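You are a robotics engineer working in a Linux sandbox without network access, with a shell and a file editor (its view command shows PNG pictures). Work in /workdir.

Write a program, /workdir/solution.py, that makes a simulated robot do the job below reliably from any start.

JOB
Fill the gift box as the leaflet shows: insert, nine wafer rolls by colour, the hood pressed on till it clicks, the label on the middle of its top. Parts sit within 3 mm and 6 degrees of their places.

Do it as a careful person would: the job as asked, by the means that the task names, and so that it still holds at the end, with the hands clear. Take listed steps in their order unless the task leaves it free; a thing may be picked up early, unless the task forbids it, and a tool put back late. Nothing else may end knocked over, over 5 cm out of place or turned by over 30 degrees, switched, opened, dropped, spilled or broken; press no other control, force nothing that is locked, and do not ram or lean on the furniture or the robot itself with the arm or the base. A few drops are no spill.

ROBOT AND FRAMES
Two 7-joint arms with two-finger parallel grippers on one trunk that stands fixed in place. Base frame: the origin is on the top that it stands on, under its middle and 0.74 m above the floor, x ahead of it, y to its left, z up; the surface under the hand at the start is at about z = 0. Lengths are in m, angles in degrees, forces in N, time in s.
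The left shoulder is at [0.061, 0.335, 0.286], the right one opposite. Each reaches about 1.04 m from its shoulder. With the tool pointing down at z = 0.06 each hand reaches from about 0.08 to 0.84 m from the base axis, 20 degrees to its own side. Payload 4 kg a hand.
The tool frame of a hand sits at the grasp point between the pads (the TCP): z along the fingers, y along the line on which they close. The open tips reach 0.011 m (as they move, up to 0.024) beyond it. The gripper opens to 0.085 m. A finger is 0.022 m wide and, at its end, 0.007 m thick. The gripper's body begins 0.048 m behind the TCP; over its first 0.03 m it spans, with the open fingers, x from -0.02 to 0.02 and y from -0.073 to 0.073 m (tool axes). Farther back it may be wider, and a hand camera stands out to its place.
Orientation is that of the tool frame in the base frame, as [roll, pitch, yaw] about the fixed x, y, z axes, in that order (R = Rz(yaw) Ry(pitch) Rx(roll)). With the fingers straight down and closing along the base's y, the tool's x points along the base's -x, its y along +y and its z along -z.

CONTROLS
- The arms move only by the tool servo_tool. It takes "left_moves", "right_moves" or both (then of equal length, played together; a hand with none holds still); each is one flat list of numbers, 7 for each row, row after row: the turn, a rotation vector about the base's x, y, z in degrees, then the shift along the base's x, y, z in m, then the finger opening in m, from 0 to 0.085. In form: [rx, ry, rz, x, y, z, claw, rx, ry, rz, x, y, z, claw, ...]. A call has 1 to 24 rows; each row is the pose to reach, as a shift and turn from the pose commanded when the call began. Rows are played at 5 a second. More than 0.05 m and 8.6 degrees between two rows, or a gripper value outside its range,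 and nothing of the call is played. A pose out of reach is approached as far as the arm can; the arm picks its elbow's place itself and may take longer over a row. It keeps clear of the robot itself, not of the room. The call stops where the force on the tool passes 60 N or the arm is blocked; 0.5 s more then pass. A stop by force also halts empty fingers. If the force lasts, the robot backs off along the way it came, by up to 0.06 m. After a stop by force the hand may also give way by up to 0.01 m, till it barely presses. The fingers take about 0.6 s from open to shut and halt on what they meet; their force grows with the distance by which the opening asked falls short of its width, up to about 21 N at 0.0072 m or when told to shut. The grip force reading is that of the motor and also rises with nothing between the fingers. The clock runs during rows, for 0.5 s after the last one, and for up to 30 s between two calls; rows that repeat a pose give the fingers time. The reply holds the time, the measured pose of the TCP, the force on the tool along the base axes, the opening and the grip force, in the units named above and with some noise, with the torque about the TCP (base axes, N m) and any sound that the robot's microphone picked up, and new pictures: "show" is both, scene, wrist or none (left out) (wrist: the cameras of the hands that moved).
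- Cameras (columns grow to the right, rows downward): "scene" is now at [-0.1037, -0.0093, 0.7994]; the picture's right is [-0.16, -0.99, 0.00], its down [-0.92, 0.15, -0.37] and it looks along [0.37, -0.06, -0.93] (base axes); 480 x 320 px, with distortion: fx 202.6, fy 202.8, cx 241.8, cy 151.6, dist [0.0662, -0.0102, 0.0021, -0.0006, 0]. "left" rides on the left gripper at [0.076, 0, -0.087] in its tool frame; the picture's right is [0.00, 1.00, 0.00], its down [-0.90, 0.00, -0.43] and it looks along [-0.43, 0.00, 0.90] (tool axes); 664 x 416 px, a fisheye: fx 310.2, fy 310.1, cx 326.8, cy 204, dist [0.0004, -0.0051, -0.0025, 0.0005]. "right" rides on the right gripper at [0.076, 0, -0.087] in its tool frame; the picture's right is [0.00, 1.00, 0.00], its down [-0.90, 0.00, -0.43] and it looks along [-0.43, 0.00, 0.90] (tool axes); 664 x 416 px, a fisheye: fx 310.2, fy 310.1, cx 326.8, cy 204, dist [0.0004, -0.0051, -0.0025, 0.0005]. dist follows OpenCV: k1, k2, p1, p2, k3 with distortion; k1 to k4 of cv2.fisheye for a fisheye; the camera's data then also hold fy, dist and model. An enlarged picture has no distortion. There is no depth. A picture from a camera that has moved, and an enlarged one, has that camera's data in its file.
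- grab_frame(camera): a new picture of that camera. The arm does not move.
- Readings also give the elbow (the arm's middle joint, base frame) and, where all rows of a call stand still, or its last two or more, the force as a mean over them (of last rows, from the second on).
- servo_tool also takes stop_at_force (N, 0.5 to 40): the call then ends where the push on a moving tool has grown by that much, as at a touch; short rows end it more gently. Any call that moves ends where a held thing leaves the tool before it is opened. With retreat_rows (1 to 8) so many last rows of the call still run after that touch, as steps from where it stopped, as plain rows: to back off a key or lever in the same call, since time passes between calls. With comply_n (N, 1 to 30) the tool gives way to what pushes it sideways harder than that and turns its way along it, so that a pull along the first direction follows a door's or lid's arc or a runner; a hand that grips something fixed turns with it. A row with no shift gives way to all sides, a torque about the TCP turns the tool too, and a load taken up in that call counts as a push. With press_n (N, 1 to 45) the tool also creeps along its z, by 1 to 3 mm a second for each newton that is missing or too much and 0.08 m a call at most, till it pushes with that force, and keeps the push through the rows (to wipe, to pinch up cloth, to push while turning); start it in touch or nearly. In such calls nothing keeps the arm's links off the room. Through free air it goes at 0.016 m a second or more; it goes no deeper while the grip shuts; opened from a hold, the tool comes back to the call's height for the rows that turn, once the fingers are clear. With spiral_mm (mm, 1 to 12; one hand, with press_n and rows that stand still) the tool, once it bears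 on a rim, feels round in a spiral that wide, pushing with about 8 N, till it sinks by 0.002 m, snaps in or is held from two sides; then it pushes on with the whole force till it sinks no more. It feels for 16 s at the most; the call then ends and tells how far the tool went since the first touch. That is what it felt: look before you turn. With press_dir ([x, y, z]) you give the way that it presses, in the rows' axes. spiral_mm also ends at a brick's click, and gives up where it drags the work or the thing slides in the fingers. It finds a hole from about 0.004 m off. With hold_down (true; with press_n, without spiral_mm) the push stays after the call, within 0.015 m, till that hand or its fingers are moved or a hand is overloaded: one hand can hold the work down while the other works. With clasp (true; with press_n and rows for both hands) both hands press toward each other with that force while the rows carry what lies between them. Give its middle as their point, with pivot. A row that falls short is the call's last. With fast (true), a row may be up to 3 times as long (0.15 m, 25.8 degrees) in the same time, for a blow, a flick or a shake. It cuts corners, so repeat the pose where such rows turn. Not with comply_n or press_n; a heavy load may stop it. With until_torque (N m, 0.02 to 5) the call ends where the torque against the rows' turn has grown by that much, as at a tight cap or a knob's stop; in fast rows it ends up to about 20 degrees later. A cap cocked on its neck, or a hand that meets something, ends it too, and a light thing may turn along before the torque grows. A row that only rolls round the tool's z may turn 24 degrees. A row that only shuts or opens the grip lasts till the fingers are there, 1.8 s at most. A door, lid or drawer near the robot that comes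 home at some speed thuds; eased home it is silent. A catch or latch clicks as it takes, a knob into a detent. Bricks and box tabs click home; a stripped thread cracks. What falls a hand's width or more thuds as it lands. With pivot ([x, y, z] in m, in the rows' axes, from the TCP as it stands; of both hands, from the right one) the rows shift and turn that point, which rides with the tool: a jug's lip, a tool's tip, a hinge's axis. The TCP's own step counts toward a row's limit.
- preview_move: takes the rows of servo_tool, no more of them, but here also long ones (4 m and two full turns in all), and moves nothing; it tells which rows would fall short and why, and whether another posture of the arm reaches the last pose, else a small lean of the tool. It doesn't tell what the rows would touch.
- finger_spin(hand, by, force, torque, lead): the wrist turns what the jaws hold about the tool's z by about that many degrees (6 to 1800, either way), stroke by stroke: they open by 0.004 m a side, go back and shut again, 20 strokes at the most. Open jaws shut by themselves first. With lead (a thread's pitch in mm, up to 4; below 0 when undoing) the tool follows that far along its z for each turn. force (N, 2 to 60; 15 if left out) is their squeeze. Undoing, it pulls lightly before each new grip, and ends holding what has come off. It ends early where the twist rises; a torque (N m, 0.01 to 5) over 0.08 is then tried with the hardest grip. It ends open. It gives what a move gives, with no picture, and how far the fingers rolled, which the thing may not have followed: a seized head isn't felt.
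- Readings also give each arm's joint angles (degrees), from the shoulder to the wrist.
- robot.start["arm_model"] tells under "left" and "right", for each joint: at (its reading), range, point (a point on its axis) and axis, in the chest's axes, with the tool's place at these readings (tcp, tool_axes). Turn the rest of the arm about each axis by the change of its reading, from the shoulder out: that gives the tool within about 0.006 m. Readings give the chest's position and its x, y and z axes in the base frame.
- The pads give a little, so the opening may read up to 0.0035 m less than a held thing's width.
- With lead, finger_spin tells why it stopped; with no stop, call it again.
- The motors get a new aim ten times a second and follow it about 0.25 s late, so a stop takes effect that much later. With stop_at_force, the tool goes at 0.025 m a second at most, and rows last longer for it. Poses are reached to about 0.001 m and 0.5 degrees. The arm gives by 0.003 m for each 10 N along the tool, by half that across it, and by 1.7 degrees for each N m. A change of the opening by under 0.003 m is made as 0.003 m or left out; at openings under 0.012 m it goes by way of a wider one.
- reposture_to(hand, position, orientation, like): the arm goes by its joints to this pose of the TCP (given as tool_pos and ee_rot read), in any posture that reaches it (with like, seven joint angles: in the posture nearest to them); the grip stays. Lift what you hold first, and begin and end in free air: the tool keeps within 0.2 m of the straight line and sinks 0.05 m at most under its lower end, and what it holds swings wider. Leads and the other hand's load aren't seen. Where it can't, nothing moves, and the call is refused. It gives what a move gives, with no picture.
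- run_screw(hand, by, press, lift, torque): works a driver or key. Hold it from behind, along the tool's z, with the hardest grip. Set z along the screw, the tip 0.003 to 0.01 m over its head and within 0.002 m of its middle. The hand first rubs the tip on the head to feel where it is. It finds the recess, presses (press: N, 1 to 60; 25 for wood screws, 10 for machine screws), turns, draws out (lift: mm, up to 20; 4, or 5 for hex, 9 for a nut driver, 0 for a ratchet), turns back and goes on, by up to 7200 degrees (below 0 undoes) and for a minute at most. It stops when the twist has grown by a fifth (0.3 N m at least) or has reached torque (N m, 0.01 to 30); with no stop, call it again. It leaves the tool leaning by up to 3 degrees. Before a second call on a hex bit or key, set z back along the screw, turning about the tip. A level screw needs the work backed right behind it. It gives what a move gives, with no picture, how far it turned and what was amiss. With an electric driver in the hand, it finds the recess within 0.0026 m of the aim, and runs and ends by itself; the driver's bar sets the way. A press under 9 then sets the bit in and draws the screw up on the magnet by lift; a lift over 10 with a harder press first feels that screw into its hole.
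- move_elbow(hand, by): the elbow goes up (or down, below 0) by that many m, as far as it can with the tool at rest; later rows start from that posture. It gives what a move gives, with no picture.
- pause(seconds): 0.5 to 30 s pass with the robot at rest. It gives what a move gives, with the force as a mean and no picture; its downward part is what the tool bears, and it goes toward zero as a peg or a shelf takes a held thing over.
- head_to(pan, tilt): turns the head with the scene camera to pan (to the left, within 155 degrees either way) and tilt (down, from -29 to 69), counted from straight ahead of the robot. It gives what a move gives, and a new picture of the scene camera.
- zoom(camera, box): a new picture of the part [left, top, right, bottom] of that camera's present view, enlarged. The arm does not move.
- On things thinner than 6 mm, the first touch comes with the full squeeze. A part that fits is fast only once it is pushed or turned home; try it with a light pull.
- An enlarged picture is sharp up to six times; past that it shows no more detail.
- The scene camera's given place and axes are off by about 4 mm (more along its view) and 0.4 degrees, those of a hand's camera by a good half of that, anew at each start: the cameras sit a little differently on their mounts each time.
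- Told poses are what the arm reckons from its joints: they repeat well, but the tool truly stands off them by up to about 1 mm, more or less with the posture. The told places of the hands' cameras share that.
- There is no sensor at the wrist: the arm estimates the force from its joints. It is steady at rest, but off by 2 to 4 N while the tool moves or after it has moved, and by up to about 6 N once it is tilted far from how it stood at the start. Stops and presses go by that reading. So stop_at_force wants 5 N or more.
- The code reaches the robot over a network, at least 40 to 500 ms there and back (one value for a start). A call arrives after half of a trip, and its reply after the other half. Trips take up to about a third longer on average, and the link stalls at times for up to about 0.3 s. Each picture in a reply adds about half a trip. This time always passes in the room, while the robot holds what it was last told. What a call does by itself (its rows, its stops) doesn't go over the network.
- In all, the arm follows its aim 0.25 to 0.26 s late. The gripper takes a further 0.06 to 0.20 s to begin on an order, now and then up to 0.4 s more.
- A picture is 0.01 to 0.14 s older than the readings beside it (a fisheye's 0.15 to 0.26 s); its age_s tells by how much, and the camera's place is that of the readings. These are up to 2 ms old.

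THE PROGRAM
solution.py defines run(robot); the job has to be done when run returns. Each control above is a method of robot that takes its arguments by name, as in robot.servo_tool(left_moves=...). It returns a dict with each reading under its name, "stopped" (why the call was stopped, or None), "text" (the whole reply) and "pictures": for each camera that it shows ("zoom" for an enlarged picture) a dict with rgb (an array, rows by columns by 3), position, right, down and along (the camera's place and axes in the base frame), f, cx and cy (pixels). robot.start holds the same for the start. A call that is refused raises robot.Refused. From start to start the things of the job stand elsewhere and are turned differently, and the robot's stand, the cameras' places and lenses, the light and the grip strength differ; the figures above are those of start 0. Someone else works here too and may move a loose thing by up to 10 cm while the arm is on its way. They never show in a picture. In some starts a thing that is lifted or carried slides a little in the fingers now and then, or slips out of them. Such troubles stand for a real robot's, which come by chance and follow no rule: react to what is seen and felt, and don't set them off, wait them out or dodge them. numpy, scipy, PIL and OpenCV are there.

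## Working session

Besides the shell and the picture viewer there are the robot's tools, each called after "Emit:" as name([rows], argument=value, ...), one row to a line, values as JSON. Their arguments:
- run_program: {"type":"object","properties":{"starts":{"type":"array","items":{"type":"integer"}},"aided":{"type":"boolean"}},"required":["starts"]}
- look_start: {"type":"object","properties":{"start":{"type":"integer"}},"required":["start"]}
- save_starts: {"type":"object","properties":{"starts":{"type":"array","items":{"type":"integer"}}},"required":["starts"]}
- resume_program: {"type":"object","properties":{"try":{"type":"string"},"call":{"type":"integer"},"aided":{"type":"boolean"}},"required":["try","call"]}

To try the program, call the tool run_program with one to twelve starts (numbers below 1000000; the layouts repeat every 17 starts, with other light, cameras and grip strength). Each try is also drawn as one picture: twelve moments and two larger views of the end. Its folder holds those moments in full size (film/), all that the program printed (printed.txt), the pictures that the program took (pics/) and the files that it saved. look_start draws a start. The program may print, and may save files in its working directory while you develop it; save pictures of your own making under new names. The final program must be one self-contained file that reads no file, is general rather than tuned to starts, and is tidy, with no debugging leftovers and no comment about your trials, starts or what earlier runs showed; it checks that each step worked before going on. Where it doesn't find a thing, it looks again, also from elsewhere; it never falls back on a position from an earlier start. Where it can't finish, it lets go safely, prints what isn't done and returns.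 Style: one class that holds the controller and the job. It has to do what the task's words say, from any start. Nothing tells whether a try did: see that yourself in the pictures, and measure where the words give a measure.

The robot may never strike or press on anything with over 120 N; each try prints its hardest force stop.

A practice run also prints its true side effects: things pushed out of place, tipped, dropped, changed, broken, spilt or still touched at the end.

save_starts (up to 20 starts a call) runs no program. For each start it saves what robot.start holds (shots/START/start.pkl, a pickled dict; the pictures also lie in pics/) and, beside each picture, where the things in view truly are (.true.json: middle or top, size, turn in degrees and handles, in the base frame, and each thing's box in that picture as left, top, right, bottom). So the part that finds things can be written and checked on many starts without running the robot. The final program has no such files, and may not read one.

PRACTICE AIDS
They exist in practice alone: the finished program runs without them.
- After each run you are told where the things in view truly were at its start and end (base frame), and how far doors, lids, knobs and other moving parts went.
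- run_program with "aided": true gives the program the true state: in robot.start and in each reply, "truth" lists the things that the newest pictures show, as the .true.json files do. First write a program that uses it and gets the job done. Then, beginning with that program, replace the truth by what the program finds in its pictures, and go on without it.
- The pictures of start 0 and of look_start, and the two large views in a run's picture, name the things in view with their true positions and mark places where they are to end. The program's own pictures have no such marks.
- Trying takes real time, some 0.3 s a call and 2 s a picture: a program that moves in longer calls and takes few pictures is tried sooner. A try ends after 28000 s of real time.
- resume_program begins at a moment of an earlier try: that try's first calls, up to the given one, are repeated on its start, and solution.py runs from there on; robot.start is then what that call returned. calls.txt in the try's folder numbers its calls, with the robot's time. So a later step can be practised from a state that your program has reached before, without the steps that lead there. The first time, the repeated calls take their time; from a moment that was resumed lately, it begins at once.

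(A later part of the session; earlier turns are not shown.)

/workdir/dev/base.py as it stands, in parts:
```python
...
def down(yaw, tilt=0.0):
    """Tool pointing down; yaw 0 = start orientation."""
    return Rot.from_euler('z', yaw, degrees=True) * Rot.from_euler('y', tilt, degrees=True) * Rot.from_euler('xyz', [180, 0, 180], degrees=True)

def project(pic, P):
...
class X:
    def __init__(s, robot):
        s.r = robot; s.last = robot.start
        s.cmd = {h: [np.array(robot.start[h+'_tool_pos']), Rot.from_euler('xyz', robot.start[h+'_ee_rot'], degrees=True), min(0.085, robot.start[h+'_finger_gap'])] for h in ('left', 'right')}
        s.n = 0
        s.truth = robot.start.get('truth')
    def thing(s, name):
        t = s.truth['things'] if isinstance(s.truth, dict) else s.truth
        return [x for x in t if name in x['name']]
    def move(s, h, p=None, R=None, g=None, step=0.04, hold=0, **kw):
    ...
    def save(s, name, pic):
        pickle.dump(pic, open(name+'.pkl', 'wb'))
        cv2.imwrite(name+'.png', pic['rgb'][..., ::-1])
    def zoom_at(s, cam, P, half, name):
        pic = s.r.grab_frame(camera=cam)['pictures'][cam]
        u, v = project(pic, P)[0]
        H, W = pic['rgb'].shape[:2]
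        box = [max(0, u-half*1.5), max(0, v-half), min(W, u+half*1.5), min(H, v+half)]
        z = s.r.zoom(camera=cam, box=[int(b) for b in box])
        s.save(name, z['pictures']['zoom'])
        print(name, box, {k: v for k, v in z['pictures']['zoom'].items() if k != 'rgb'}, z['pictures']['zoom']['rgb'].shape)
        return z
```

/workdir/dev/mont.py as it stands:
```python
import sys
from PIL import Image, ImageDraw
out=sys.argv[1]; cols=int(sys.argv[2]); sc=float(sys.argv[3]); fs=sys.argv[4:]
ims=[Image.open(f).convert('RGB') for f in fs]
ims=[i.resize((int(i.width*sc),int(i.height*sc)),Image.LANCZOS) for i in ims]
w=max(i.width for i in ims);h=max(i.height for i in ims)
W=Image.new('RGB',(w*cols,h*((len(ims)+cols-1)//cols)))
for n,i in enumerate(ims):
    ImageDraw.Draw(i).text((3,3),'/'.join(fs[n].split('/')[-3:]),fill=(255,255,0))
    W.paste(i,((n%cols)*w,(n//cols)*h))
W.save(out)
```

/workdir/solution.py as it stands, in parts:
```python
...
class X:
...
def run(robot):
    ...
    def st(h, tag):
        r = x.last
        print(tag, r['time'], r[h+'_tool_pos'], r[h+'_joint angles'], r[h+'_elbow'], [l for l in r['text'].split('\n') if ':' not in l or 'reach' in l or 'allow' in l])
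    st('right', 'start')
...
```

```bash
cd /workdir
cat >> dev/base.py <<'EOF'

def rotv(v): return Rot.from_rotvec(v).as_matrix()
def Rz(a): return rotv([0, 0, a])
def Ry(a): return rotv([0, a, 0])

class Kin:
    def __init__(s, m, chest):
        pts = np.array(m['point']+[m['tcp']])+chest; ax = np.array(m['axis']); T = np.array(m['tool_axes']).T
        for i in range(6, -1, -1):
            R = rotv(-np.radians(m['at'][i])*ax[i]/np.linalg.norm(ax[i]))
            pts[i+1:] = (pts[i+1:]-pts[i])@R.T+pts[i]; ax[i+1:] = ax[i+1:]@R.T; T = R@T
        s.pts, s.ax, s.T = pts, ax, T
        s.sign = np.round(ax.sum(1)); s.lim = np.array(m['range'])
        s.S = np.array([*pts[0, :2], pts[1, 2]]); s.d = pts[5, 1]-pts[0, 1]
        s.L = (pts[3, 2]-pts[1, 2], pts[5, 2]-pts[3, 2], pts[7, 2]-pts[5, 2])
    def ik(s, p, R):
        L1, L2, L3 = s.L; v = p-L3*R[:, 2]-s.S
        rho = np.sqrt(max(v[0]**2+v[1]**2-s.d**2, 1e-9))
        c = (rho**2+v[2]**2-L1**2-L2**2)/(2*L1*L2)
        if abs(c) > 1: return []
        t1 = np.arctan2(v[1], v[0])-np.arctan2(s.d, rho); t4 = np.arccos(c)
        t2 = np.arctan2(rho, v[2])-np.arctan2(L2*np.sin(t4), L1+L2*c)
        W = (Rz(t1)@Ry(t2+t4)).T@R@s.T.T
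        a, b, g = Rot.from_matrix(W).as_euler('ZYZ')
        out = []
        for w in ((a, b, g), (a+np.pi, -b, g+np.pi)):
            q = (np.degrees([t1, t2, 0, t4, *w])*s.sign+180) % 360-180
            if np.all(q > s.lim[:, 0]) and np.all(q < s.lim[:, 1]): out.append(q)
        return sorted(out, key=lambda q: abs(q[4]))

def log(*a):
    with open('log.txt', 'a') as f: print(*a, file=f)

def _go(s, h, p, R, like=None):
    if not hasattr(s, 'kin'): s.kin = {k: Kin(s.r.start['arm_model'][k], np.array([0, 0, 0.2857])) for k in ('left', 'right')} if 'arm_model' in s.r.start else None
    q = s.kin[h].ik(np.array(p, float), R.as_matrix())
    t0 = s.last['time']
    s.last = s.r.reposture_to(hand=h, position=[float(v) for v in p], orientation=[float(v) for v in R.as_euler('xyz', degrees=True)], like=[float(v) for v in q[0]])
    s.cmd[h][:2] = [np.array(p, float), R]
    log('go', h, np.round(p, 4), 'like', q[0].round(1), 'got', s.last[h+'_joint angles'], s.last[h+'_tool_pos'], s.last[h+'_ee_rot'], 'dt %.1f' % (s.last['time']-t0), s.last['stopped'])
X.go = _go
def _st(s, h, tag=''):
    r = s.last
    log(tag, r['time'], r[h+'_tool_pos'], r[h+'_ee_rot'], 'F', r[h+'_contact_force'], 'T', r[h+'_ft_torque'], 'gap', r[h+'_finger_gap'], r[h+'_finger_force'], r['stopped'],
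        [l for l in r['text'].split('\n') if not any(k in l for k in ('time:', '_tool_pos', '_ee_rot', '_force', '_torque', '_gap', 'angles', '_elbow', 'chest', 'head pan', 'allow a turn'))])
X.st = _st
def _aim(s, cam, P, half, name):
    """zoom on world point using known tool pose"""
    if not hasattr(s, 'mount'):
        s.mount = {}
    pic = s.r.grab_frame(camera=cam)['pictures'][cam]
    u, v = project(pic, np.array(P, float))[0]
    H, W = pic['rgb'].shape[:2]
    box = [max(0, u-half), max(0, v-half), min(W, u+half), min(H, v+half)]
    z = s.r.zoom(camera=cam, box=[int(b) for b in box])
    p = z['pictures']['zoom']; p['reply'] = {k: v for k, v in z.items() if k not in ('pictures', 'text')}
    s.save(name, p); s.last = z
    if z.get('truth'): s.seen = z['truth']
    return p
X.aim = _aim
EOF
python3 - <<'EOF'
exec(open('/workdir/dev/base.py').read())
np.set_printoptions(precision=4,suppress=True)
d=pickle.load(open('/workdir/shots/8/start.pkl','rb'))
for h in ('left','right'):
    k=Kin(d['arm_model'][h],np.array(d['chest position']))
    print(k.pts,k.sign,k.T,k.d,k.L, np.abs(k.ax).max(1))
    print(k.ik(np.array(d[h+'_tool_pos']),down(0).as_matrix()))
EOF
cat dev/base.py > solution.py; cat >> solution.py <<'EOF'

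def run(robot):
    x = X(robot)
    x.go('right', [0.36, -0.335, 0.33], down(-90))
    b = x.thing('base')[0]; c = np.array(b['centre']); yaw = b['yaw']
    x.go('left', c+[0, 0, 0.12], down(yaw))
    x.aim('left', c, 130, 'base_top')
    # oblique views of the base, from its long side
    R = down(yaw-90, -35); 
    x.go('left', c+[0,0,0.06]-0.03*R.as_matrix()[:, 2], R)
    e = Rz(np.radians(yaw))
    x.aim('left', c, 200, 'base_obl')
    x.aim('left', c+e@[0.075, 0.0, 0], 56, 'base_obl_end')
    x.aim('left', c+e@[0.0, 0.025, 0], 56, 'base_obl_mid')
    x.go('left', [0.3, 0.05, 0.2], down(90))
    hd = x.thing('hood')[0]; c = np.array(hd['centre']); yaw = hd['yaw']; e = Rz(np.radians(yaw))
    x.go('left', c+[0, 0, 0.1], down(yaw+180))
    x.aim('left', c+e@[0.08, 0, -0.04], 56, 'hood_end')
    x.aim('left', c+e@[0.0, 0, -0.04], 150, 'hood_top')
    x.go('left', [0.3, 0.05, 0.2], down(90))
    for g in (0.085, 0.047, 0.016, 0.0):
        x.move('left', g=g, hold=4); x.st('left', 'grip')
        x.aim('left', x.cmd['left'][0], 150, 'fing%d' % (g*1000))
    x.move('left', g=0.085, hold=3)
    i = x.thing('insert')[0]; c = np.array(i['centre']); yaw = i['yaw']
    x.go('left', c+[0, 0, 0.1], down(yaw+180))
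    x.aim('left', c, 150, 'insert_top')
    l = x.thing('gift label')[0]; c = np.array(l['centre'])
    x.go('left', c+[-0.1, 0, 0.15], down(0))
    R = down(0, -40)
    x.go('left', c+[-0.05, 0, 0.06], R)
    x.aim('left', c, 60, 'label_obl')
EOF
```

```text
[[0.0601 0.33   0.1574]
 [0.0601 0.3353 0.2857]
 [0.0601 0.3417 0.4961]
 [0.06   0.3354 0.7065]
 [0.06   0.3289 0.915 ]
 [0.06   0.3289 1.0209]
 [0.06   0.3286 1.1883]
 [0.0599 0.3286 1.3304]] [-1.  1.  1.  1.  1.  1.  1.] [[-1.      0.     -0.0002]
 [-0.     -1.     -0.    ]
 [-0.0002 -0.      1.    ]] -0.0011183008718974596 (np.float64(0.4208108961729176), np.float64(0.31440622416034536), np.float64(0.30949996107188027)) [1. 1. 1. 1. 1. 1. 1.]
[array([ 35.8784,  27.1499,   0.    ,  80.1211,   0.0053,  72.7219,
       144.1193])]
[[ 0.0601 -0.33    0.1574]
 [ 0.0601 -0.3354  0.2857]
 [ 0.0601 -0.3418  0.4961]
 [ 0.0602 -0.3355  0.7065]
 [ 0.0602 -0.329   0.9149]
 [ 0.0602 -0.3289  1.0208]
 [ 0.0601 -0.3287  1.1883]
 [ 0.0601 -0.3287  1.3303]] [ 1.  1. -1.  1. -1.  1. -1.] [[-1.      0.     -0.    ]
 [-0.     -1.     -0.0001]
 [-0.     -0.0001  1.    ]] 0.0011437144444395586 (np.float64(0.420808910398606), np.float64(0.31428942612021826), np.float64(0.3095003795676816)) [1. 1. 1. 1. 1. 1. 1.]
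[]
```

Emit:
run_program(starts=[1], aided=true)

```text
start 1: the program crashed; ended at 16 s after 4 calls; force stops 0; side effects: none; picture: runs/006_start1/film.png
truly, at the start (base frame, m): gift box base middle [0.293, -0.139, 0.01], turned 40.0 degrees; holed insert middle [0.23, 0.103, 0.015], turned -94.0 degrees; pink wafer roll middle [0.265, -0.268, 0.048], turned -90.0 degrees; pink wafer roll middle [0.265, -0.32, 0.048], turned -90.0 degrees; pink wafer roll middle [0.265, -0.372, 0.048], turned -90.0 degrees; pink wafer roll middle [0.315, -0.268, 0.048], turned -90.0 degrees; chocolate wafer roll middle [0.315, -0.32, 0.048], turned -90.0 degrees; chocolate wafer roll middle [0.315, -0.372, 0.048], turned -90.0 degrees; green wafer roll middle [0.365, -0.268, 0.048], turned -90.0 degrees; green wafer roll middle [0.365, -0.32, 0.048], turned -90.0 degrees; green wafer roll middle [0.365, -0.372, 0.048], turned -90.0 degrees; gift label middle [0.42, -0.031, 0.046], turned -89.0 degrees; clear hood middle [0.376, 0.118, 0.043], turned -70.0 degrees; label block middle [0.446, -0.031, 0.023], turned -89.0 degrees; leaflet middle [0.632, -0.025, 0.133], turned -90.0 degrees; roll rack middle [0.315, -0.32, 0.015], turned -90.0 degrees
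truly, at the end (base frame, m): gift box base middle [0.293, -0.139, 0.01], turned 40.0 degrees; holed insert middle [0.23, 0.103, 0.015], turned -94.0 degrees; pink wafer roll middle [0.265, -0.268, 0.048], turned -90.0 degrees; pink wafer roll middle [0.265, -0.32, 0.048], turned -90.0 degrees; pink wafer roll middle [0.265, -0.372, 0.048], turned -90.0 degrees; pink wafer roll middle [0.315, -0.268, 0.048], turned -90.0 degrees; chocolate wafer roll middle [0.315, -0.32, 0.048], turned -90.0 degrees; chocolate wafer roll middle [0.315, -0.372, 0.048], turned -90.0 degrees; green wafer roll middle [0.365, -0.268, 0.048], turned -90.0 degrees; green wafer roll middle [0.365, -0.32, 0.048], turned -90.0 degrees; green wafer roll middle [0.365, -0.372, 0.048], turned -90.0 degrees; gift label middle [0.42, -0.031, 0.046], turned -89.0 degrees; clear hood middle [0.376, 0.118, 0.043], turned -70.0 degrees; label block middle [0.446, -0.031, 0.023], turned -89.0 degrees; roll rack middle [0.315, -0.32, 0.015], turned -90.0 degrees; leaflet middle [0.632, -0.025, 0.133], turned -90.0 degrees
Traceback (most recent call last):
  File "solution.py", line 134, in run
    x.go('left', c+[0,0,0.06]-0.03*R.as_matrix()[:, 2], R)
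    ~~~~^^^^^^^^^^^^^^^^^^^^^^^^^^^^^^^^^^^^^^^^^^^^^^^^^^
  File "solution.py", line 101, in _go
    t0 = s.last['time']
         ~~~~~~^^^^^^^^
KeyError: 'time'
```

```bash
cd /workdir; R=$(ls -d runs/*_start1 | tail -1); cut -c1-260 $R/log.txt; python3 dev/mont.py pics/a.png 4 0.7 $R/base_*.png $R/hood_*.png $R/insert_top.png $R/label_obl.png $R/fing*.png
```

```text
go right [ 0.36  -0.335  0.33 ] like [ -1.2  -1.    0.  103.3   0.   77.7  91.2] got [6.0, -1.2, 7.1, 103.4, 0.1, 77.8, 90.8] [0.36, -0.3352, 0.3304] [-180.0, 0.0, 89.7] dt 12.5 None
go left [ 0.293 -0.139  0.13 ] like [63.5 38.6  0.  85.2  0.  56.2 76.6] got [64.4, 38.6, 1.5, 85.3, -1.1, 56.2, 77.2] [0.2932, -0.139, 0.1298] [-180.0, 0.1, -139.8] dt 3.5 NoneTraceback (most recent call last):
  File "/workdir/dev/mont.py", line 4, in <module>
    ims=[Image.open(f).convert('RGB') for f in fs]
         ~~~~~~~~~~^^^
    fp = builtins.open(filename, "rb")
FileNotFoundError: [Errno 2] No such file or directory: 'runs/006_start1/hood_*.png'
```

```bash
cd /workdir; sed -i "s/; p\['reply'\] = {k: v for k, v in z.items() if k not in ('pictures', 'text')}/; p['reply'] = {k: v for k, v in g.items() if k not in ('pictures', 'text')}/; s/    pic = s.r.grab_frame(camera=cam)\['pictures'\]\[cam\]\n    u/XX/; s/s.save(name, p); s.last = z/p['last'] = {k: v for k, v in s.last.items() if k not in ('pictures', 'text', 'truth', 'arm_model')}; s.save(name, p)/" dev/base.py solution.py
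python3 - <<'EOF'
for f in ('/workdir/dev/base.py','/workdir/solution.py'):
    s=open(f).read()
    s=s.replace("        s.mount = {}\n    pic = s.r.grab_frame(camera=cam)['pictures'][cam]","        s.mount = {}\n    g = s.r.grab_frame(camera=cam); pic = g['pictures'][cam]")
    open(f,'w').write(s)
EOF
```

```text
(no output)
```

Emit:
run_program(starts=[1], aided=true)

```text
start 1: the program ran to its end; ended at 68 s after 38 calls; force stops 0; side effects: none; picture: runs/007_start1/film.png
truly, at the start (base frame, m): gift box base middle [0.293, -0.139, 0.01], turned 40.0 degrees; holed insert middle [0.23, 0.103, 0.015], turned -94.0 degrees; pink wafer roll middle [0.265, -0.268, 0.048], turned -90.0 degrees; pink wafer roll middle [0.265, -0.32, 0.048], turned -90.0 degrees; pink wafer roll middle [0.265, -0.372, 0.048], turned -90.0 degrees; pink wafer roll middle [0.315, -0.268, 0.048], turned -90.0 degrees; chocolate wafer roll middle [0.315, -0.32, 0.048], turned -90.0 degrees; chocolate wafer roll middle [0.315, -0.372, 0.048], turned -90.0 degrees; green wafer roll middle [0.365, -0.268, 0.048], turned -90.0 degrees; green wafer roll middle [0.365, -0.32, 0.048], turned -90.0 degrees; green wafer roll middle [0.365, -0.372, 0.048], turned -90.0 degrees; gift label middle [0.42, -0.031, 0.046], turned -89.0 degrees; clear hood middle [0.376, 0.118, 0.043], turned -70.0 degrees; label block middle [0.446, -0.031, 0.023], turned -89.0 degrees; leaflet middle [0.632, -0.025, 0.133], turned -90.0 degrees; roll rack middle [0.315, -0.32, 0.015], turned -90.0 degrees
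truly, at the end (base frame, m): gift box base middle [0.293, -0.139, 0.01], turned 40.0 degrees; holed insert middle [0.23, 0.103, 0.015], turned -94.0 degrees; pink wafer roll middle [0.265, -0.268, 0.048], turned -90.0 degrees; pink wafer roll middle [0.265, -0.32, 0.048], turned -90.0 degrees; pink wafer roll middle [0.265, -0.372, 0.048], turned -90.0 degrees; pink wafer roll middle [0.315, -0.268, 0.048], turned -90.0 degrees; chocolate wafer roll middle [0.315, -0.32, 0.048], turned -90.0 degrees; chocolate wafer roll middle [0.315, -0.372, 0.048], turned -90.0 degrees; green wafer roll middle [0.365, -0.268, 0.048], turned -90.0 degrees; green wafer roll middle [0.365, -0.32, 0.048], turned -90.0 degrees; green wafer roll middle [0.365, -0.372, 0.048], turned -90.0 degrees; gift label middle [0.42, -0.031, 0.046], turned -89.0 degrees; clear hood middle [0.376, 0.118, 0.043], turned -70.0 degrees; label block middle [0.446, -0.031, 0.023], turned -89.0 degrees; leaflet middle [0.632, -0.025, 0.133], turned -90.0 degrees; roll rack middle [0.315, -0.32, 0.015], turned -90.0 degrees
```

```bash
cd /workdir; R=$(ls -d runs/*_start1 | tail -1); cut -c1-260 $R/log.txt; python3 dev/mont.py pics/a.png 4 0.7 $R/base_*.png $R/hood_*.png $R/insert_top.png $R/label_obl.png $R/fing*.png
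```

```text
go right [ 0.36  -0.335  0.33 ] like [ -1.2  -1.    0.  103.3   0.   77.7  91.2] got [6.0, -1.2, 7.1, 103.4, 0.1, 77.8, 90.8] [0.36, -0.3352, 0.3304] [-180.0, 0.0, 89.7] dt 12.5 None
go left [ 0.293 -0.139  0.13 ] like [63.5 38.6  0.  85.2  0.  56.2 76.6] got [64.4, 38.6, 1.5, 85.3, -1.1, 56.2, 77.2] [0.2932, -0.139, 0.1298] [-180.0, 0.1, -139.8] dt 3.5 None
go left [ 0.2819 -0.1258  0.0946] like [  71.2   32.3    0.   126.7  -45.3  -17.  -153.6] got [70.6, 32.4, -0.8, 126.6, -46.4, -17.2, -152.4] [0.282, -0.1261, 0.0941] [180.0, 34.9, 130.0] dt 12.8 None
go left [0.3  0.05 0.2 ] like [ 49.2  15.5   0.  109.8   0.   54.7  40.8] got [47.6, 15.6, -1.8, 109.7, 0.5, 54.9, 40.3] [0.2998, 0.0503, 0.1999] [179.8, 0.1, -89.9] dt 11.6 None
go left [0.376 0.118 0.143] like [ 33.7  22.2   0.  113.    0.   44.8  36.3] got [32.8, 22.4, -1.0, 112.6, 0.4, 45.3, 36.0] [0.3767, 0.118, 0.1431] [179.8, 0.2, -70.0] dt 1.5 None
go left [0.3  0.05 0.2 ] like [ 49.2  15.5   0.  109.8   0.   54.7  40.8] got [47.6, 15.6, -2.2, 109.6, 0.8, 54.9, 40.0] [0.2995, 0.0497, 0.2007] [-180.0, 0.1, -90.2] dt 2.1 None
grip 45.6 [0.3004, 0.0499, 0.2001] [179.9, 0.1, -90.1] F [0.3, 0.6, -0.1] T [0.0, 0.12, 0.04] gap 0.0853 0.1 None ['left_mean force: [0.46, 0.68, -0.15]', 'right_mean force: [-1.49, -0.69, 0.5]']
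grip 48.0 [0.3004, 0.0499, 0.2001] [179.9, 0.1, -90.1] F [0.3, 0.6, -0.1] T [0.0, 0.13, 0.04] gap 0.0472 0.1 None ['left_mean force: [0.45, 0.64, -0.17]', 'right_mean force: [-1.5, -0.7, 0.52]']
grip 50.4 [0.3004, 0.0499, 0.2001] [179.9, 0.1, -90.1] F [0.5, 0.5, -0.1] T [0.01, 0.15, 0.04] gap 0.0166 0.0 None ['left_mean force: [0.45, 0.63, -0.16]', 'right_mean force: [-1.52, -0.7, 0.53]']
grip 52.7 [0.3004, 0.0499, 0.2001] [179.9, 0.1, -90.1] F [0.5, 0.5, -0.1] T [0.0, 0.14, 0.04] gap 0.0 15.6 None ['left_mean force: [0.43, 0.64, -0.14]', 'right_mean force: [-1.53, -0.71, 0.55]']
go left [0.23  0.103 0.115] like [ 52.9  16.    0.  131.8   0.   32.3  41.1] got [51.6, 16.0, -1.5, 131.8, 0.6, 32.2, 40.4] [0.23, 0.1036, 0.115] [180.0, -0.1, -93.9] dt 1.9 None
go left [ 0.32  -0.031  0.196] like [ 54.1  24.7   0.   96.4   0.   58.9 125.9] got [53.0, 24.8, -1.3, 96.4, 0.4, 59.0, 125.3] [0.3201, -0.0306, 0.1961] [-180.0, -0.2, -179.7] dt 5.5 None
go left [ 0.37  -0.031  0.106] like [ 72.7  35.6   0.  119.4  76.2  39.2  39.7] got [72.2, 35.6, -0.7, 119.2, 76.0, 39.6, 40.1] [0.3698, -0.0308, 0.1058] [179.7, 39.9, 179.8] dt 5.2 None
```

View /workdir/pics/a.png

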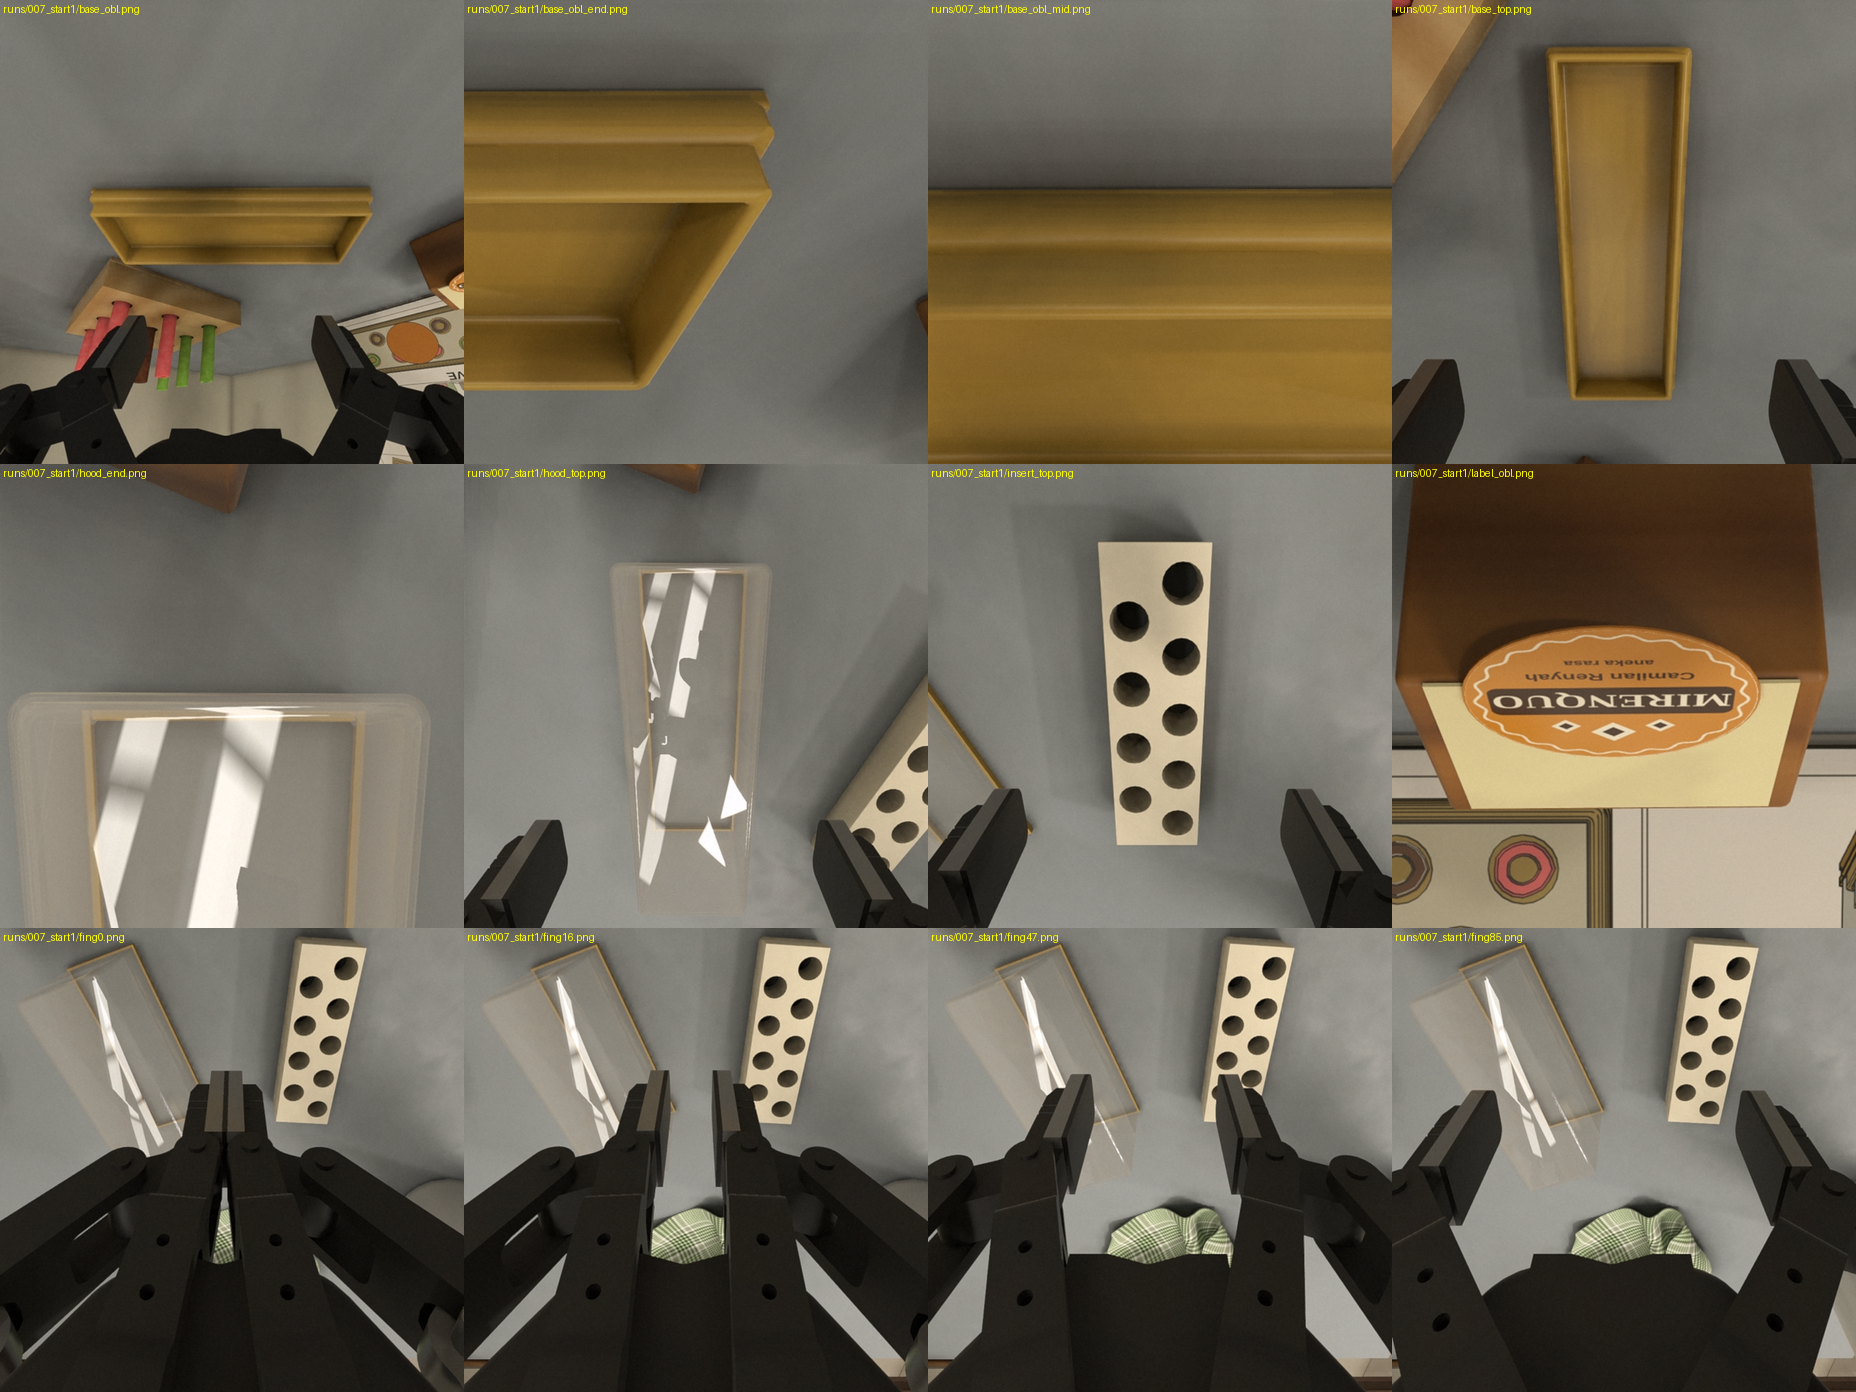

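```bash
cd /workdir
cat > dev/vis.py <<'EOF'
import numpy as np, cv2, pickle
from scipy.spatial.transform import Rotation as Rot
from scipy.optimize import least_squares
from scipy.ndimage import map_coordinates, gaussian_filter1d
np.set_printoptions(precision=4, suppress=True, linewidth=160)
def load(f): return pickle.load(open(f if f.endswith('.pkl') else f+'.pkl', 'rb'))
def rotv(v): return Rot.from_rotvec(v).as_matrix()
def cam(pic, d=np.zeros(6)):
    A = np.stack([pic['right'], pic['down'], pic['along']], 1); u, _, vt = np.linalg.svd(A); A = u@vt
    return pic['position']+A@d[:3], A@rotv(d[3:])
def proj(pic, P, d=np.zeros(6)):
    c, A = cam(pic, d); Q = (P-c)@A
    return Q[:, :2]/Q[:, 2:]*pic['f']+[pic['cx'], pic['cy']]
def place(v, P): return P@(rotv([0, 0, v[2]])).T@rotv([*(v[4:6] if len(v) > 4 else (0, 0)), 0]).T+[v[0], v[1], v[3] if len(v) > 3 else 0]
def search(img, uv, n, rng, sig=1.0):
    s = np.arange(-rng, rng+.01, .5); t = n[:, ::-1]*[1, -1]
    pr = 0
    for k in (-1.5, 0, 1.5):
        q = uv[:, None]+s[None, :, None]*n[:, None]+k*t[:, None]
        pr = pr+map_coordinates(img, [q[..., 1], q[..., 0]], order=1, mode='nearest')/3
    g = -gaussian_filter1d(pr, sig*2, axis=1, order=1, mode='nearest')
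    i = np.clip(g.argmax(1), 1, len(s)-2); r = np.arange(len(uv))
    a, b, c = g[r, i-1], g[r, i], g[r, i+1]
    off = s[i]+.5*np.clip(.5*(a-c)/np.minimum(a-2*b+c, -1e-9), -1, 1)
    return uv+off[:, None]*n, b
def fit(pics, imgs, model, x0, rngs=(12, 6, 3, 3), prior=None):
    """model(x, k) -> P, P+tangent, camera delta; bright side on left of tangent (ccw)"""
    x = np.array(x0, float)
    for rng in rngs:
        obs = []
        for k, (pic, img) in enumerate(zip(pics, imgs)):
            P, Q, d = model(x, k); uv = proj(pic, P, d); t = proj(pic, Q, d)-uv; t /= np.linalg.norm(t, axis=1)[:, None]
            n = t[:, ::-1]*[-1, 1]
            m, s = search(img, uv, n, rng)
            ok = (s > .25*np.median(s)) & (uv > 3).all(1) & (uv < np.array(img.shape[::-1])-4).all(1)
            obs.append((m, n, ok))
        def res(x):
            r = []
            for k, (pic, (m, n, ok)) in enumerate(zip(pics, obs)):
                P, _, d = model(x, k); r.append((((m-proj(pic, P, d))*n).sum(1))[ok])
            if prior: r.append(prior(x))
            return np.concatenate(r)
        sol = least_squares(res, x, loss='cauchy', f_scale=max(.4, rng/8), x_scale='jac'); x = sol.x
    return x, obs, sol
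def draw(pic, pts, name, sc=2):
    im = cv2.resize(pic['rgb'][..., ::-1], None, fx=sc, fy=sc, interpolation=cv2.INTER_CUBIC)
    for uv, col in pts:
        for u, v in uv: cv2.circle(im, (int((u+.5)*sc*16-8), int((v+.5)*sc*16-8)), 16, col, -1, cv2.LINE_AA, 4)
    cv2.imwrite(name, im)
def circle(cx, cy, z, r, n=24, sgn=1):
    a = np.arange(n)*2*np.pi/n
    f = lambda a: np.stack([cx+r*np.cos(a), cy+r*np.sin(a), z+0*a], 1)
    return f(a), f(a+sgn*.01)
def rect(a, b, z, n=(30, 8), m=.004):
    P, Q = [], []
    for k, (u, v) in enumerate([((a, -b), (a, b)), ((a, b), (-a, b)), ((-a, b), (-a, -b)), ((-a, -b), (a, -b))]):
        u, v = np.array([*u, z]), np.array([*v, z]); e = (v-u)/np.linalg.norm(v-u)
        p = np.linspace(u+m*e, v-m*e, n[(k+1) % 2]); P.append(p); Q.append(p+e*1e-4)
    return np.concatenate(P), np.concatenate(Q)
EOF
cat > dev/g1.py <<'EOF'
from vis import *
for f,v0 in (('runs/007_start1/insert_top',[.23,.103,np.radians(-94)]),('runs/003_start0/wz_insert',[.193,.294,np.radians(-115)])):
    pic=load(f); img=pic['rgb'].astype(float).mean(2)
    def model(x,k):
        pitch,row,r,b=x[6:10]
        L=[circle((i-4)*pitch/2,-row if i%2==0 else row,0.03,r,sgn=-1) for i in range(9)]+[rect(.08,b,.03)]
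        return place(x[:6],np.concatenate([l[0] for l in L])),place(x[:6],np.concatenate([l[1] for l in L])),np.zeros(6)
    x,obs,sol=fit([pic],[img],model,v0+[0,0,0,.031,.0105,.009,.0235],rngs=(14,14,8,4,3))
    print(x*1000,np.degrees(x[[2,4,5]]),np.median(np.abs(sol.fun)),pic['f'],pic['cx'],pic['cy'])
draw(pic,[(proj(pic,model(x,0)[0]),(0,0,255))],'pics/a.png')
EOF
PYTHONPATH=dev python3 dev/g1.py
```

```text
Traceback (most recent call last):
  File "/workdir/dev/g1.py", line 1, in <module>
    from vis import *
  File "/workdir/dev/vis.py", line 1, in <module>
    import numpy as np, cv2, pickle
ModuleNotFoundError: No module named 'cv2'
```

```bash
cd /workdir; python3 dev/g1.py
```

```text
[  232.577    105.9268 -1637.6965    -6.8031     1.023      2.2248    31.9233    11.7816     8.7913    23.6025] [-93.8331   0.0586   0.1275] 0.059589933096410405 558.5 334.0 383.7
[  192.5672   295.0475 -2008.3167    -1.2117     1.9156     4.8018    31.973     11.8002     8.821     23.6322] [-115.0681    0.1098    0.2751] 0.05541877197580447 487.4 349.1 479.5
```

```bash
cd /workdir
python3 - <<'EOF'
from PIL import Image, ImageOps
R='runs/007_start1/'
a=Image.open(R+'base_obl_end.png').rotate(180).crop((180,80,664,560)).resize((968,960),Image.LANCZOS)
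b=Image.open(R+'base_top.png').crop((210,50,440,160)).resize((920,440),Image.LANCZOS)
c=Image.open(R+'base_top.png').crop((210,480,440,590)).resize((920,440),Image.LANCZOS)
W=Image.new('RGB',(1888,960));W.paste(ImageOps.autocontrast(a),(0,0));W.paste(ImageOps.autocontrast(b),(968,0));W.paste(ImageOps.autocontrast(c),(968,460));W.resize((1400,712),Image.LANCZOS).save('pics/a.png')
EOF
```

```text
(no output)
```

View /workdir/pics/a.png

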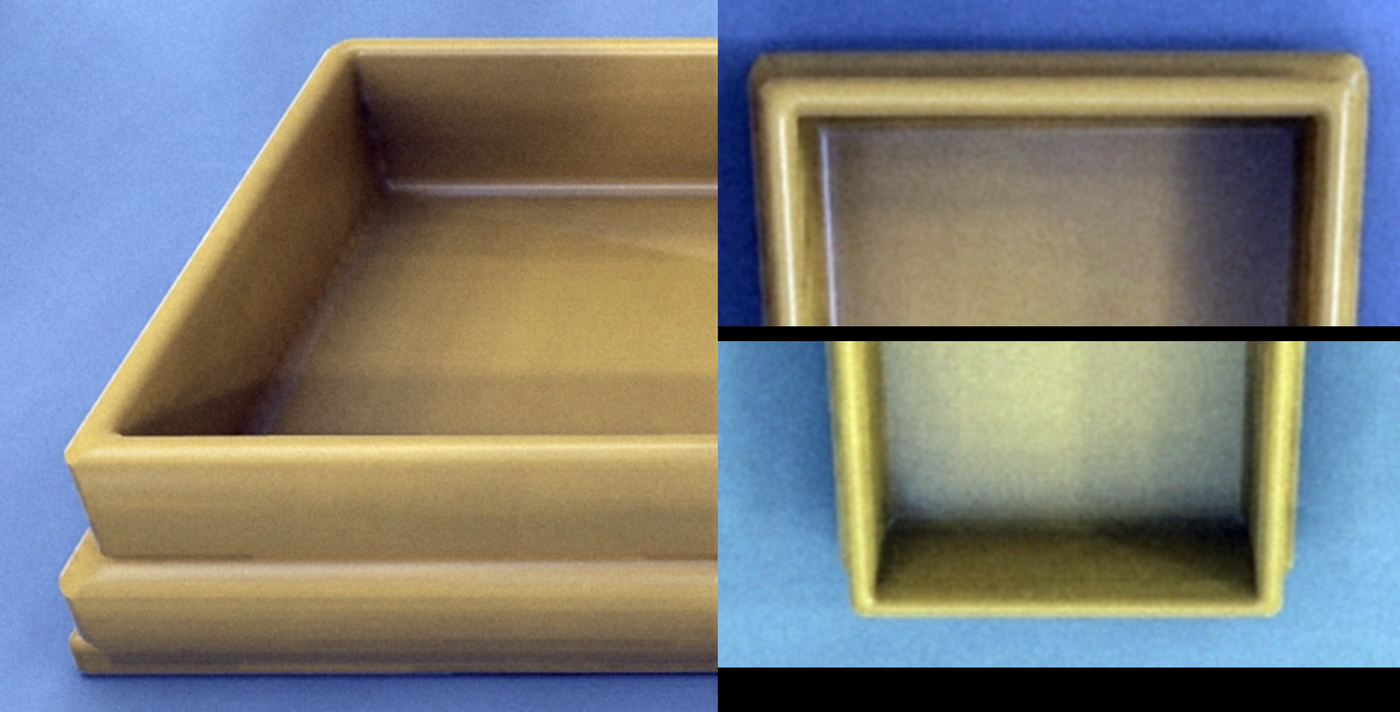

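```bash
cd /workdir; cat >> dev/base.py <<'EOF'

def side(heading, tilt, flip=1):
    h, a = np.radians([heading, tilt])
    z = np.array([np.cos(h)*np.cos(a), np.sin(h)*np.cos(a), -np.sin(a)]); xx = flip*np.array([-np.sin(h), np.cos(h), 0])
    return Rot.from_matrix(np.stack([xx, np.cross(z, xx), z], 1))
def lookpose(target, az, elev, dist):
    """tool pose whose camera looks at target along azimuth az, elev deg below horizontal"""
    R = down(az, -(90-25.6-elev)); M = R.as_matrix()
    along = M@[-0.432, 0, 0.902]
    return np.array(target)-dist*along-M@[0.076, 0, -0.087], R
EOF
cat dev/base.py > solution.py; cat >> solution.py <<'EOF'

def run(robot):
    x = X(robot)
    l = x.thing('gift label')[0]; c = np.array(l['centre']); b = np.array(x.thing('label block')[0]['centre'])
    n = np.radians(l['yaw']+90); N = np.array([np.cos(n), np.sin(n), 0]); T = np.array([-N[1], N[0], 0])
    x.go('left', *lookpose(c, -55, 42, 0.26))
    phi = 50
    R = side(np.degrees(n)+phi, 24, 1); z = R.as_matrix()[:, 2]
    log(x.kin['right'].ik(c, R.as_matrix()), x.kin['right'].ik(c, side(np.degrees(n)+phi, 24, -1).as_matrix()))
    R = side(np.degrees(n)+phi, 24, -1)
    tip = c-N*0.0165+T*0.002+[0, 0, 0.0]
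    p = tip-0.024*z
    x.go('right', p-0.04*z*[1,1,0]+[0, 0, 0.15], R)
    x.move('right', p-0.04*z*[1,1,0], g=0.025, step=0.02, stop_at_force=8); x.st('right', 'pre')
    x.move('right', p, step=0.01, stop_at_force=8); x.st('right', 'in')
    def shot(tag, P):
        x.aim('left', P, 60, tag+'_l'); log(tag, [t for t in x.seen if t['name'] == 'gift label'])
        x.aim('right', P, 80, tag+'_r')
    shot('a', c)
    x.move('right', g=0.0, hold=4); x.st('right', 'shut')
    shot('b', c)
    x.move('right', p+[0, 0, 0.01], step=0.003); x.st('right', 'up')
    shot('c', c)
    x.move('right', p+[0, 0, 0.03], step=0.003); x.st('right', 'up')
    shot('d', c+[0, 0, 0.02])
    x.move('right', p+[0, 0, 0.06], step=0.005); x.st('right', 'up')
    shot('e', c+[0, 0, 0.05])
EOF
```

```text
(no output)
```

Emit:
run_program(starts=[0], aided=true)

```text
start 0: the program ran to its end; ended at 42 s after 28 calls; force stops 0; side effects: gift label is still touched; picture: runs/008_start0/film.png
truly, at the start (base frame, m): gift box base middle [0.246, -0.003, 0.01], turned 116.0 degrees; holed insert middle [0.193, 0.294, 0.015], turned -115.0 degrees; pink wafer roll middle [0.215, -0.168, 0.048], turned -90.0 degrees; pink wafer roll middle [0.215, -0.22, 0.048], turned -90.0 degrees; pink wafer roll middle [0.215, -0.272, 0.048], turned -90.0 degrees; pink wafer roll middle [0.265, -0.168, 0.048], turned -90.0 degrees; chocolate wafer roll middle [0.265, -0.22, 0.048], turned -90.0 degrees; chocolate wafer roll middle [0.265, -0.272, 0.048], turned -90.0 degrees; green wafer roll middle [0.315, -0.168, 0.048], turned -90.0 degrees; green wafer roll middle [0.315, -0.22, 0.048], turned -90.0 degrees; green wafer roll middle [0.315, -0.272, 0.048], turned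 -90.0 degrees; gift label middle [0.385, 0.103, 0.046], turned -104.0 degrees; clear hood middle [0.309, 0.214, 0.043], turned -93.0 degrees; leaflet middle [0.58, -0.001, 0.133], turned -88.0 degrees; label block middle [0.41, 0.097, 0.023], turned -104.0 degrees; roll rack middle [0.265, -0.22, 0.015], turned -90.0 degrees
truly, at the end (base frame, m): gift box base middle [0.246, -0.003, 0.01], turned 116.0 degrees; holed insert middle [0.193, 0.294, 0.015], turned -115.0 degrees; pink wafer roll middle [0.215, -0.168, 0.048], turned -90.0 degrees; pink wafer roll middle [0.215, -0.22, 0.048], turned -90.0 degrees; pink wafer roll middle [0.215, -0.272, 0.048], turned -90.0 degrees; pink wafer roll middle [0.265, -0.168, 0.048], turned -90.0 degrees; chocolate wafer roll middle [0.265, -0.22, 0.048], turned -90.0 degrees; chocolate wafer roll middle [0.265, -0.272, 0.048], turned -90.0 degrees; green wafer roll middle [0.315, -0.168, 0.048], turned -90.0 degrees; green wafer roll middle [0.315, -0.22, 0.048], turned -90.0 degrees; gift label middle [0.378, 0.118, 0.099], turned -91.0 degrees; clear hood middle [0.309, 0.214, 0.043], turned -93.0 degrees; label block middle [0.406, 0.119, 0.023], turned -92.0 degrees; leaflet middle [0.537, 0.228, 0.133], turned -92.0 degrees; roll rack middle [0.265, -0.22, 0.015], turned -90.0 degrees; tea towel middle [0.224, 0.57, 0.023], its own corners [[0.286, 0.671, 0.034], [0.172, 0.653, 0.001], [0.217, 0.522, 0.058], [0.32, 0.506, 0.005]], 26% lying open
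```

```bash
cd /workdir; R=$(ls -d runs/*_start0 | tail -1); cut -c1-260 $R/log.txt; python3 dev/mont.py pics/a.png 5 0.55 $R/?_l.png $R/?_r.png
```

```text
go left [0.3335 0.1766 0.1685] like [  15.1    3.3    0.   139.7  -37.1   23.9 -107.6] got [17.9, 3.3, 3.1, 139.5, -37.1, 24.4, -107.3] [0.3341, 0.1767, 0.1689] [-180.0, 22.3, 124.8] dt 13.1 None
[array([ 69.91127852,  63.73775789,   0.        , 133.61280158,
       -31.10304421, -80.67555969,  80.29702424]), array([ 69.91127852,  63.73775789,   0.        , 133.61280158,
       148.89695579,  80.67555969, -99.70297576])] [array([ 69.91127852,  63.73775789,   0.        , 133.61280158,
       -31.09368485, -80.6627801 , -99.70449324]), array([ 69.91127852,  63.73775789,   0.        , 133.61280158,
       148.90631515,  80.6627801 ,  80.29550676])]
go right [0.3222 0.0746 0.2058] like [ 81.7  31.3   0.  144.7 -47.1 -63.2 -86.8] got [81.9, 31.5, 0.1, 144.7, -47.1, -63.4, -87.1] [0.3221, 0.0748, 0.2056] [-113.9, 0.1, -54.0] dt 7.5 None
pre 27.3 [0.3226, 0.0746, 0.0557] [-113.9, 0.0, -54.1] F [-2.9, 0.5, 1.6] T [-0.13, 0.19, -0.2] gap 0.0248 0.1 None []
in 29.4 [0.3523, 0.0956, 0.0559] [-114.0, 0.0, -54.1] F [-4.8, -0.3, 0.0] T [-0.04, -0.09, -0.29] gap 0.0252 0.6 None []
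a [{'name': 'gift label', 'centre': [0.376, 0.118, 0.046], 'size': [0.048, 0.048, 0.0], 'yaw': -92.0, 'tilt': 0, 'foot_top_z': [0.046, 0.047]}]
shut 32.5 [0.3517, 0.0964, 0.0576] [-113.6, 0.1, -54.1] F [-2.8, -1.8, 2.2] T [0.31, -0.17, -0.17] gap 0.002 15.0 None ['left_mean force: [-0.9, -1.1, 1.26]', 'right_mean force: [-3.3, -1.51, 1.83]']
b [{'name': 'gift label', 'centre': [0.38, 0.12, 0.048], 'size': [0.048, 0.048, 0.0], 'yaw': -92.0, 'tilt': 0, 'foot_top_z': [0.044, 0.052]}]
up 34.9 [0.3518, 0.096, 0.0661] [-113.9, 0.0, -54.1] F [-2.2, 1.1, -0.2] T [0.12, -0.17, -0.51] gap 0.0003 13.8 None []
c [{'name': 'gift label', 'centre': [0.379, 0.119, 0.053], 'size': [0.048, 0.048, 0.0], 'yaw': -90.0, 'tilt': 22, 'foot_top_z': [0.046, 0.06]}]
up 37.9 [0.3515, 0.096, 0.0859] [-114.0, 0.0, -54.1] F [-2.2, 0.6, -1.0] T [0.17, 0.02, -0.64] gap 0.0003 14.2 None []
d [{'name': 'gift label', 'centre': [0.378, 0.118, 0.069], 'size': [0.048, 0.048, 0.0], 'yaw': -90.0, 'tilt': 24, 'foot_top_z': [0.059, 0.079]}]
up 40.7 [0.3516, 0.0957, 0.1157] [-114.0, 0.0, -54.1] F [-2.0, 1.3, -0.2] T [-0.05, 0.16, -0.64] gap 0.0003 13.7 None []
e [{'name': 'gift label', 'centre': [0.378, 0.118, 0.099], 'size': [0.048, 0.048, 0.0], 'yaw': -91.0, 'tilt': 24, 'foot_top_z': [0.089, 0.109]}]
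```

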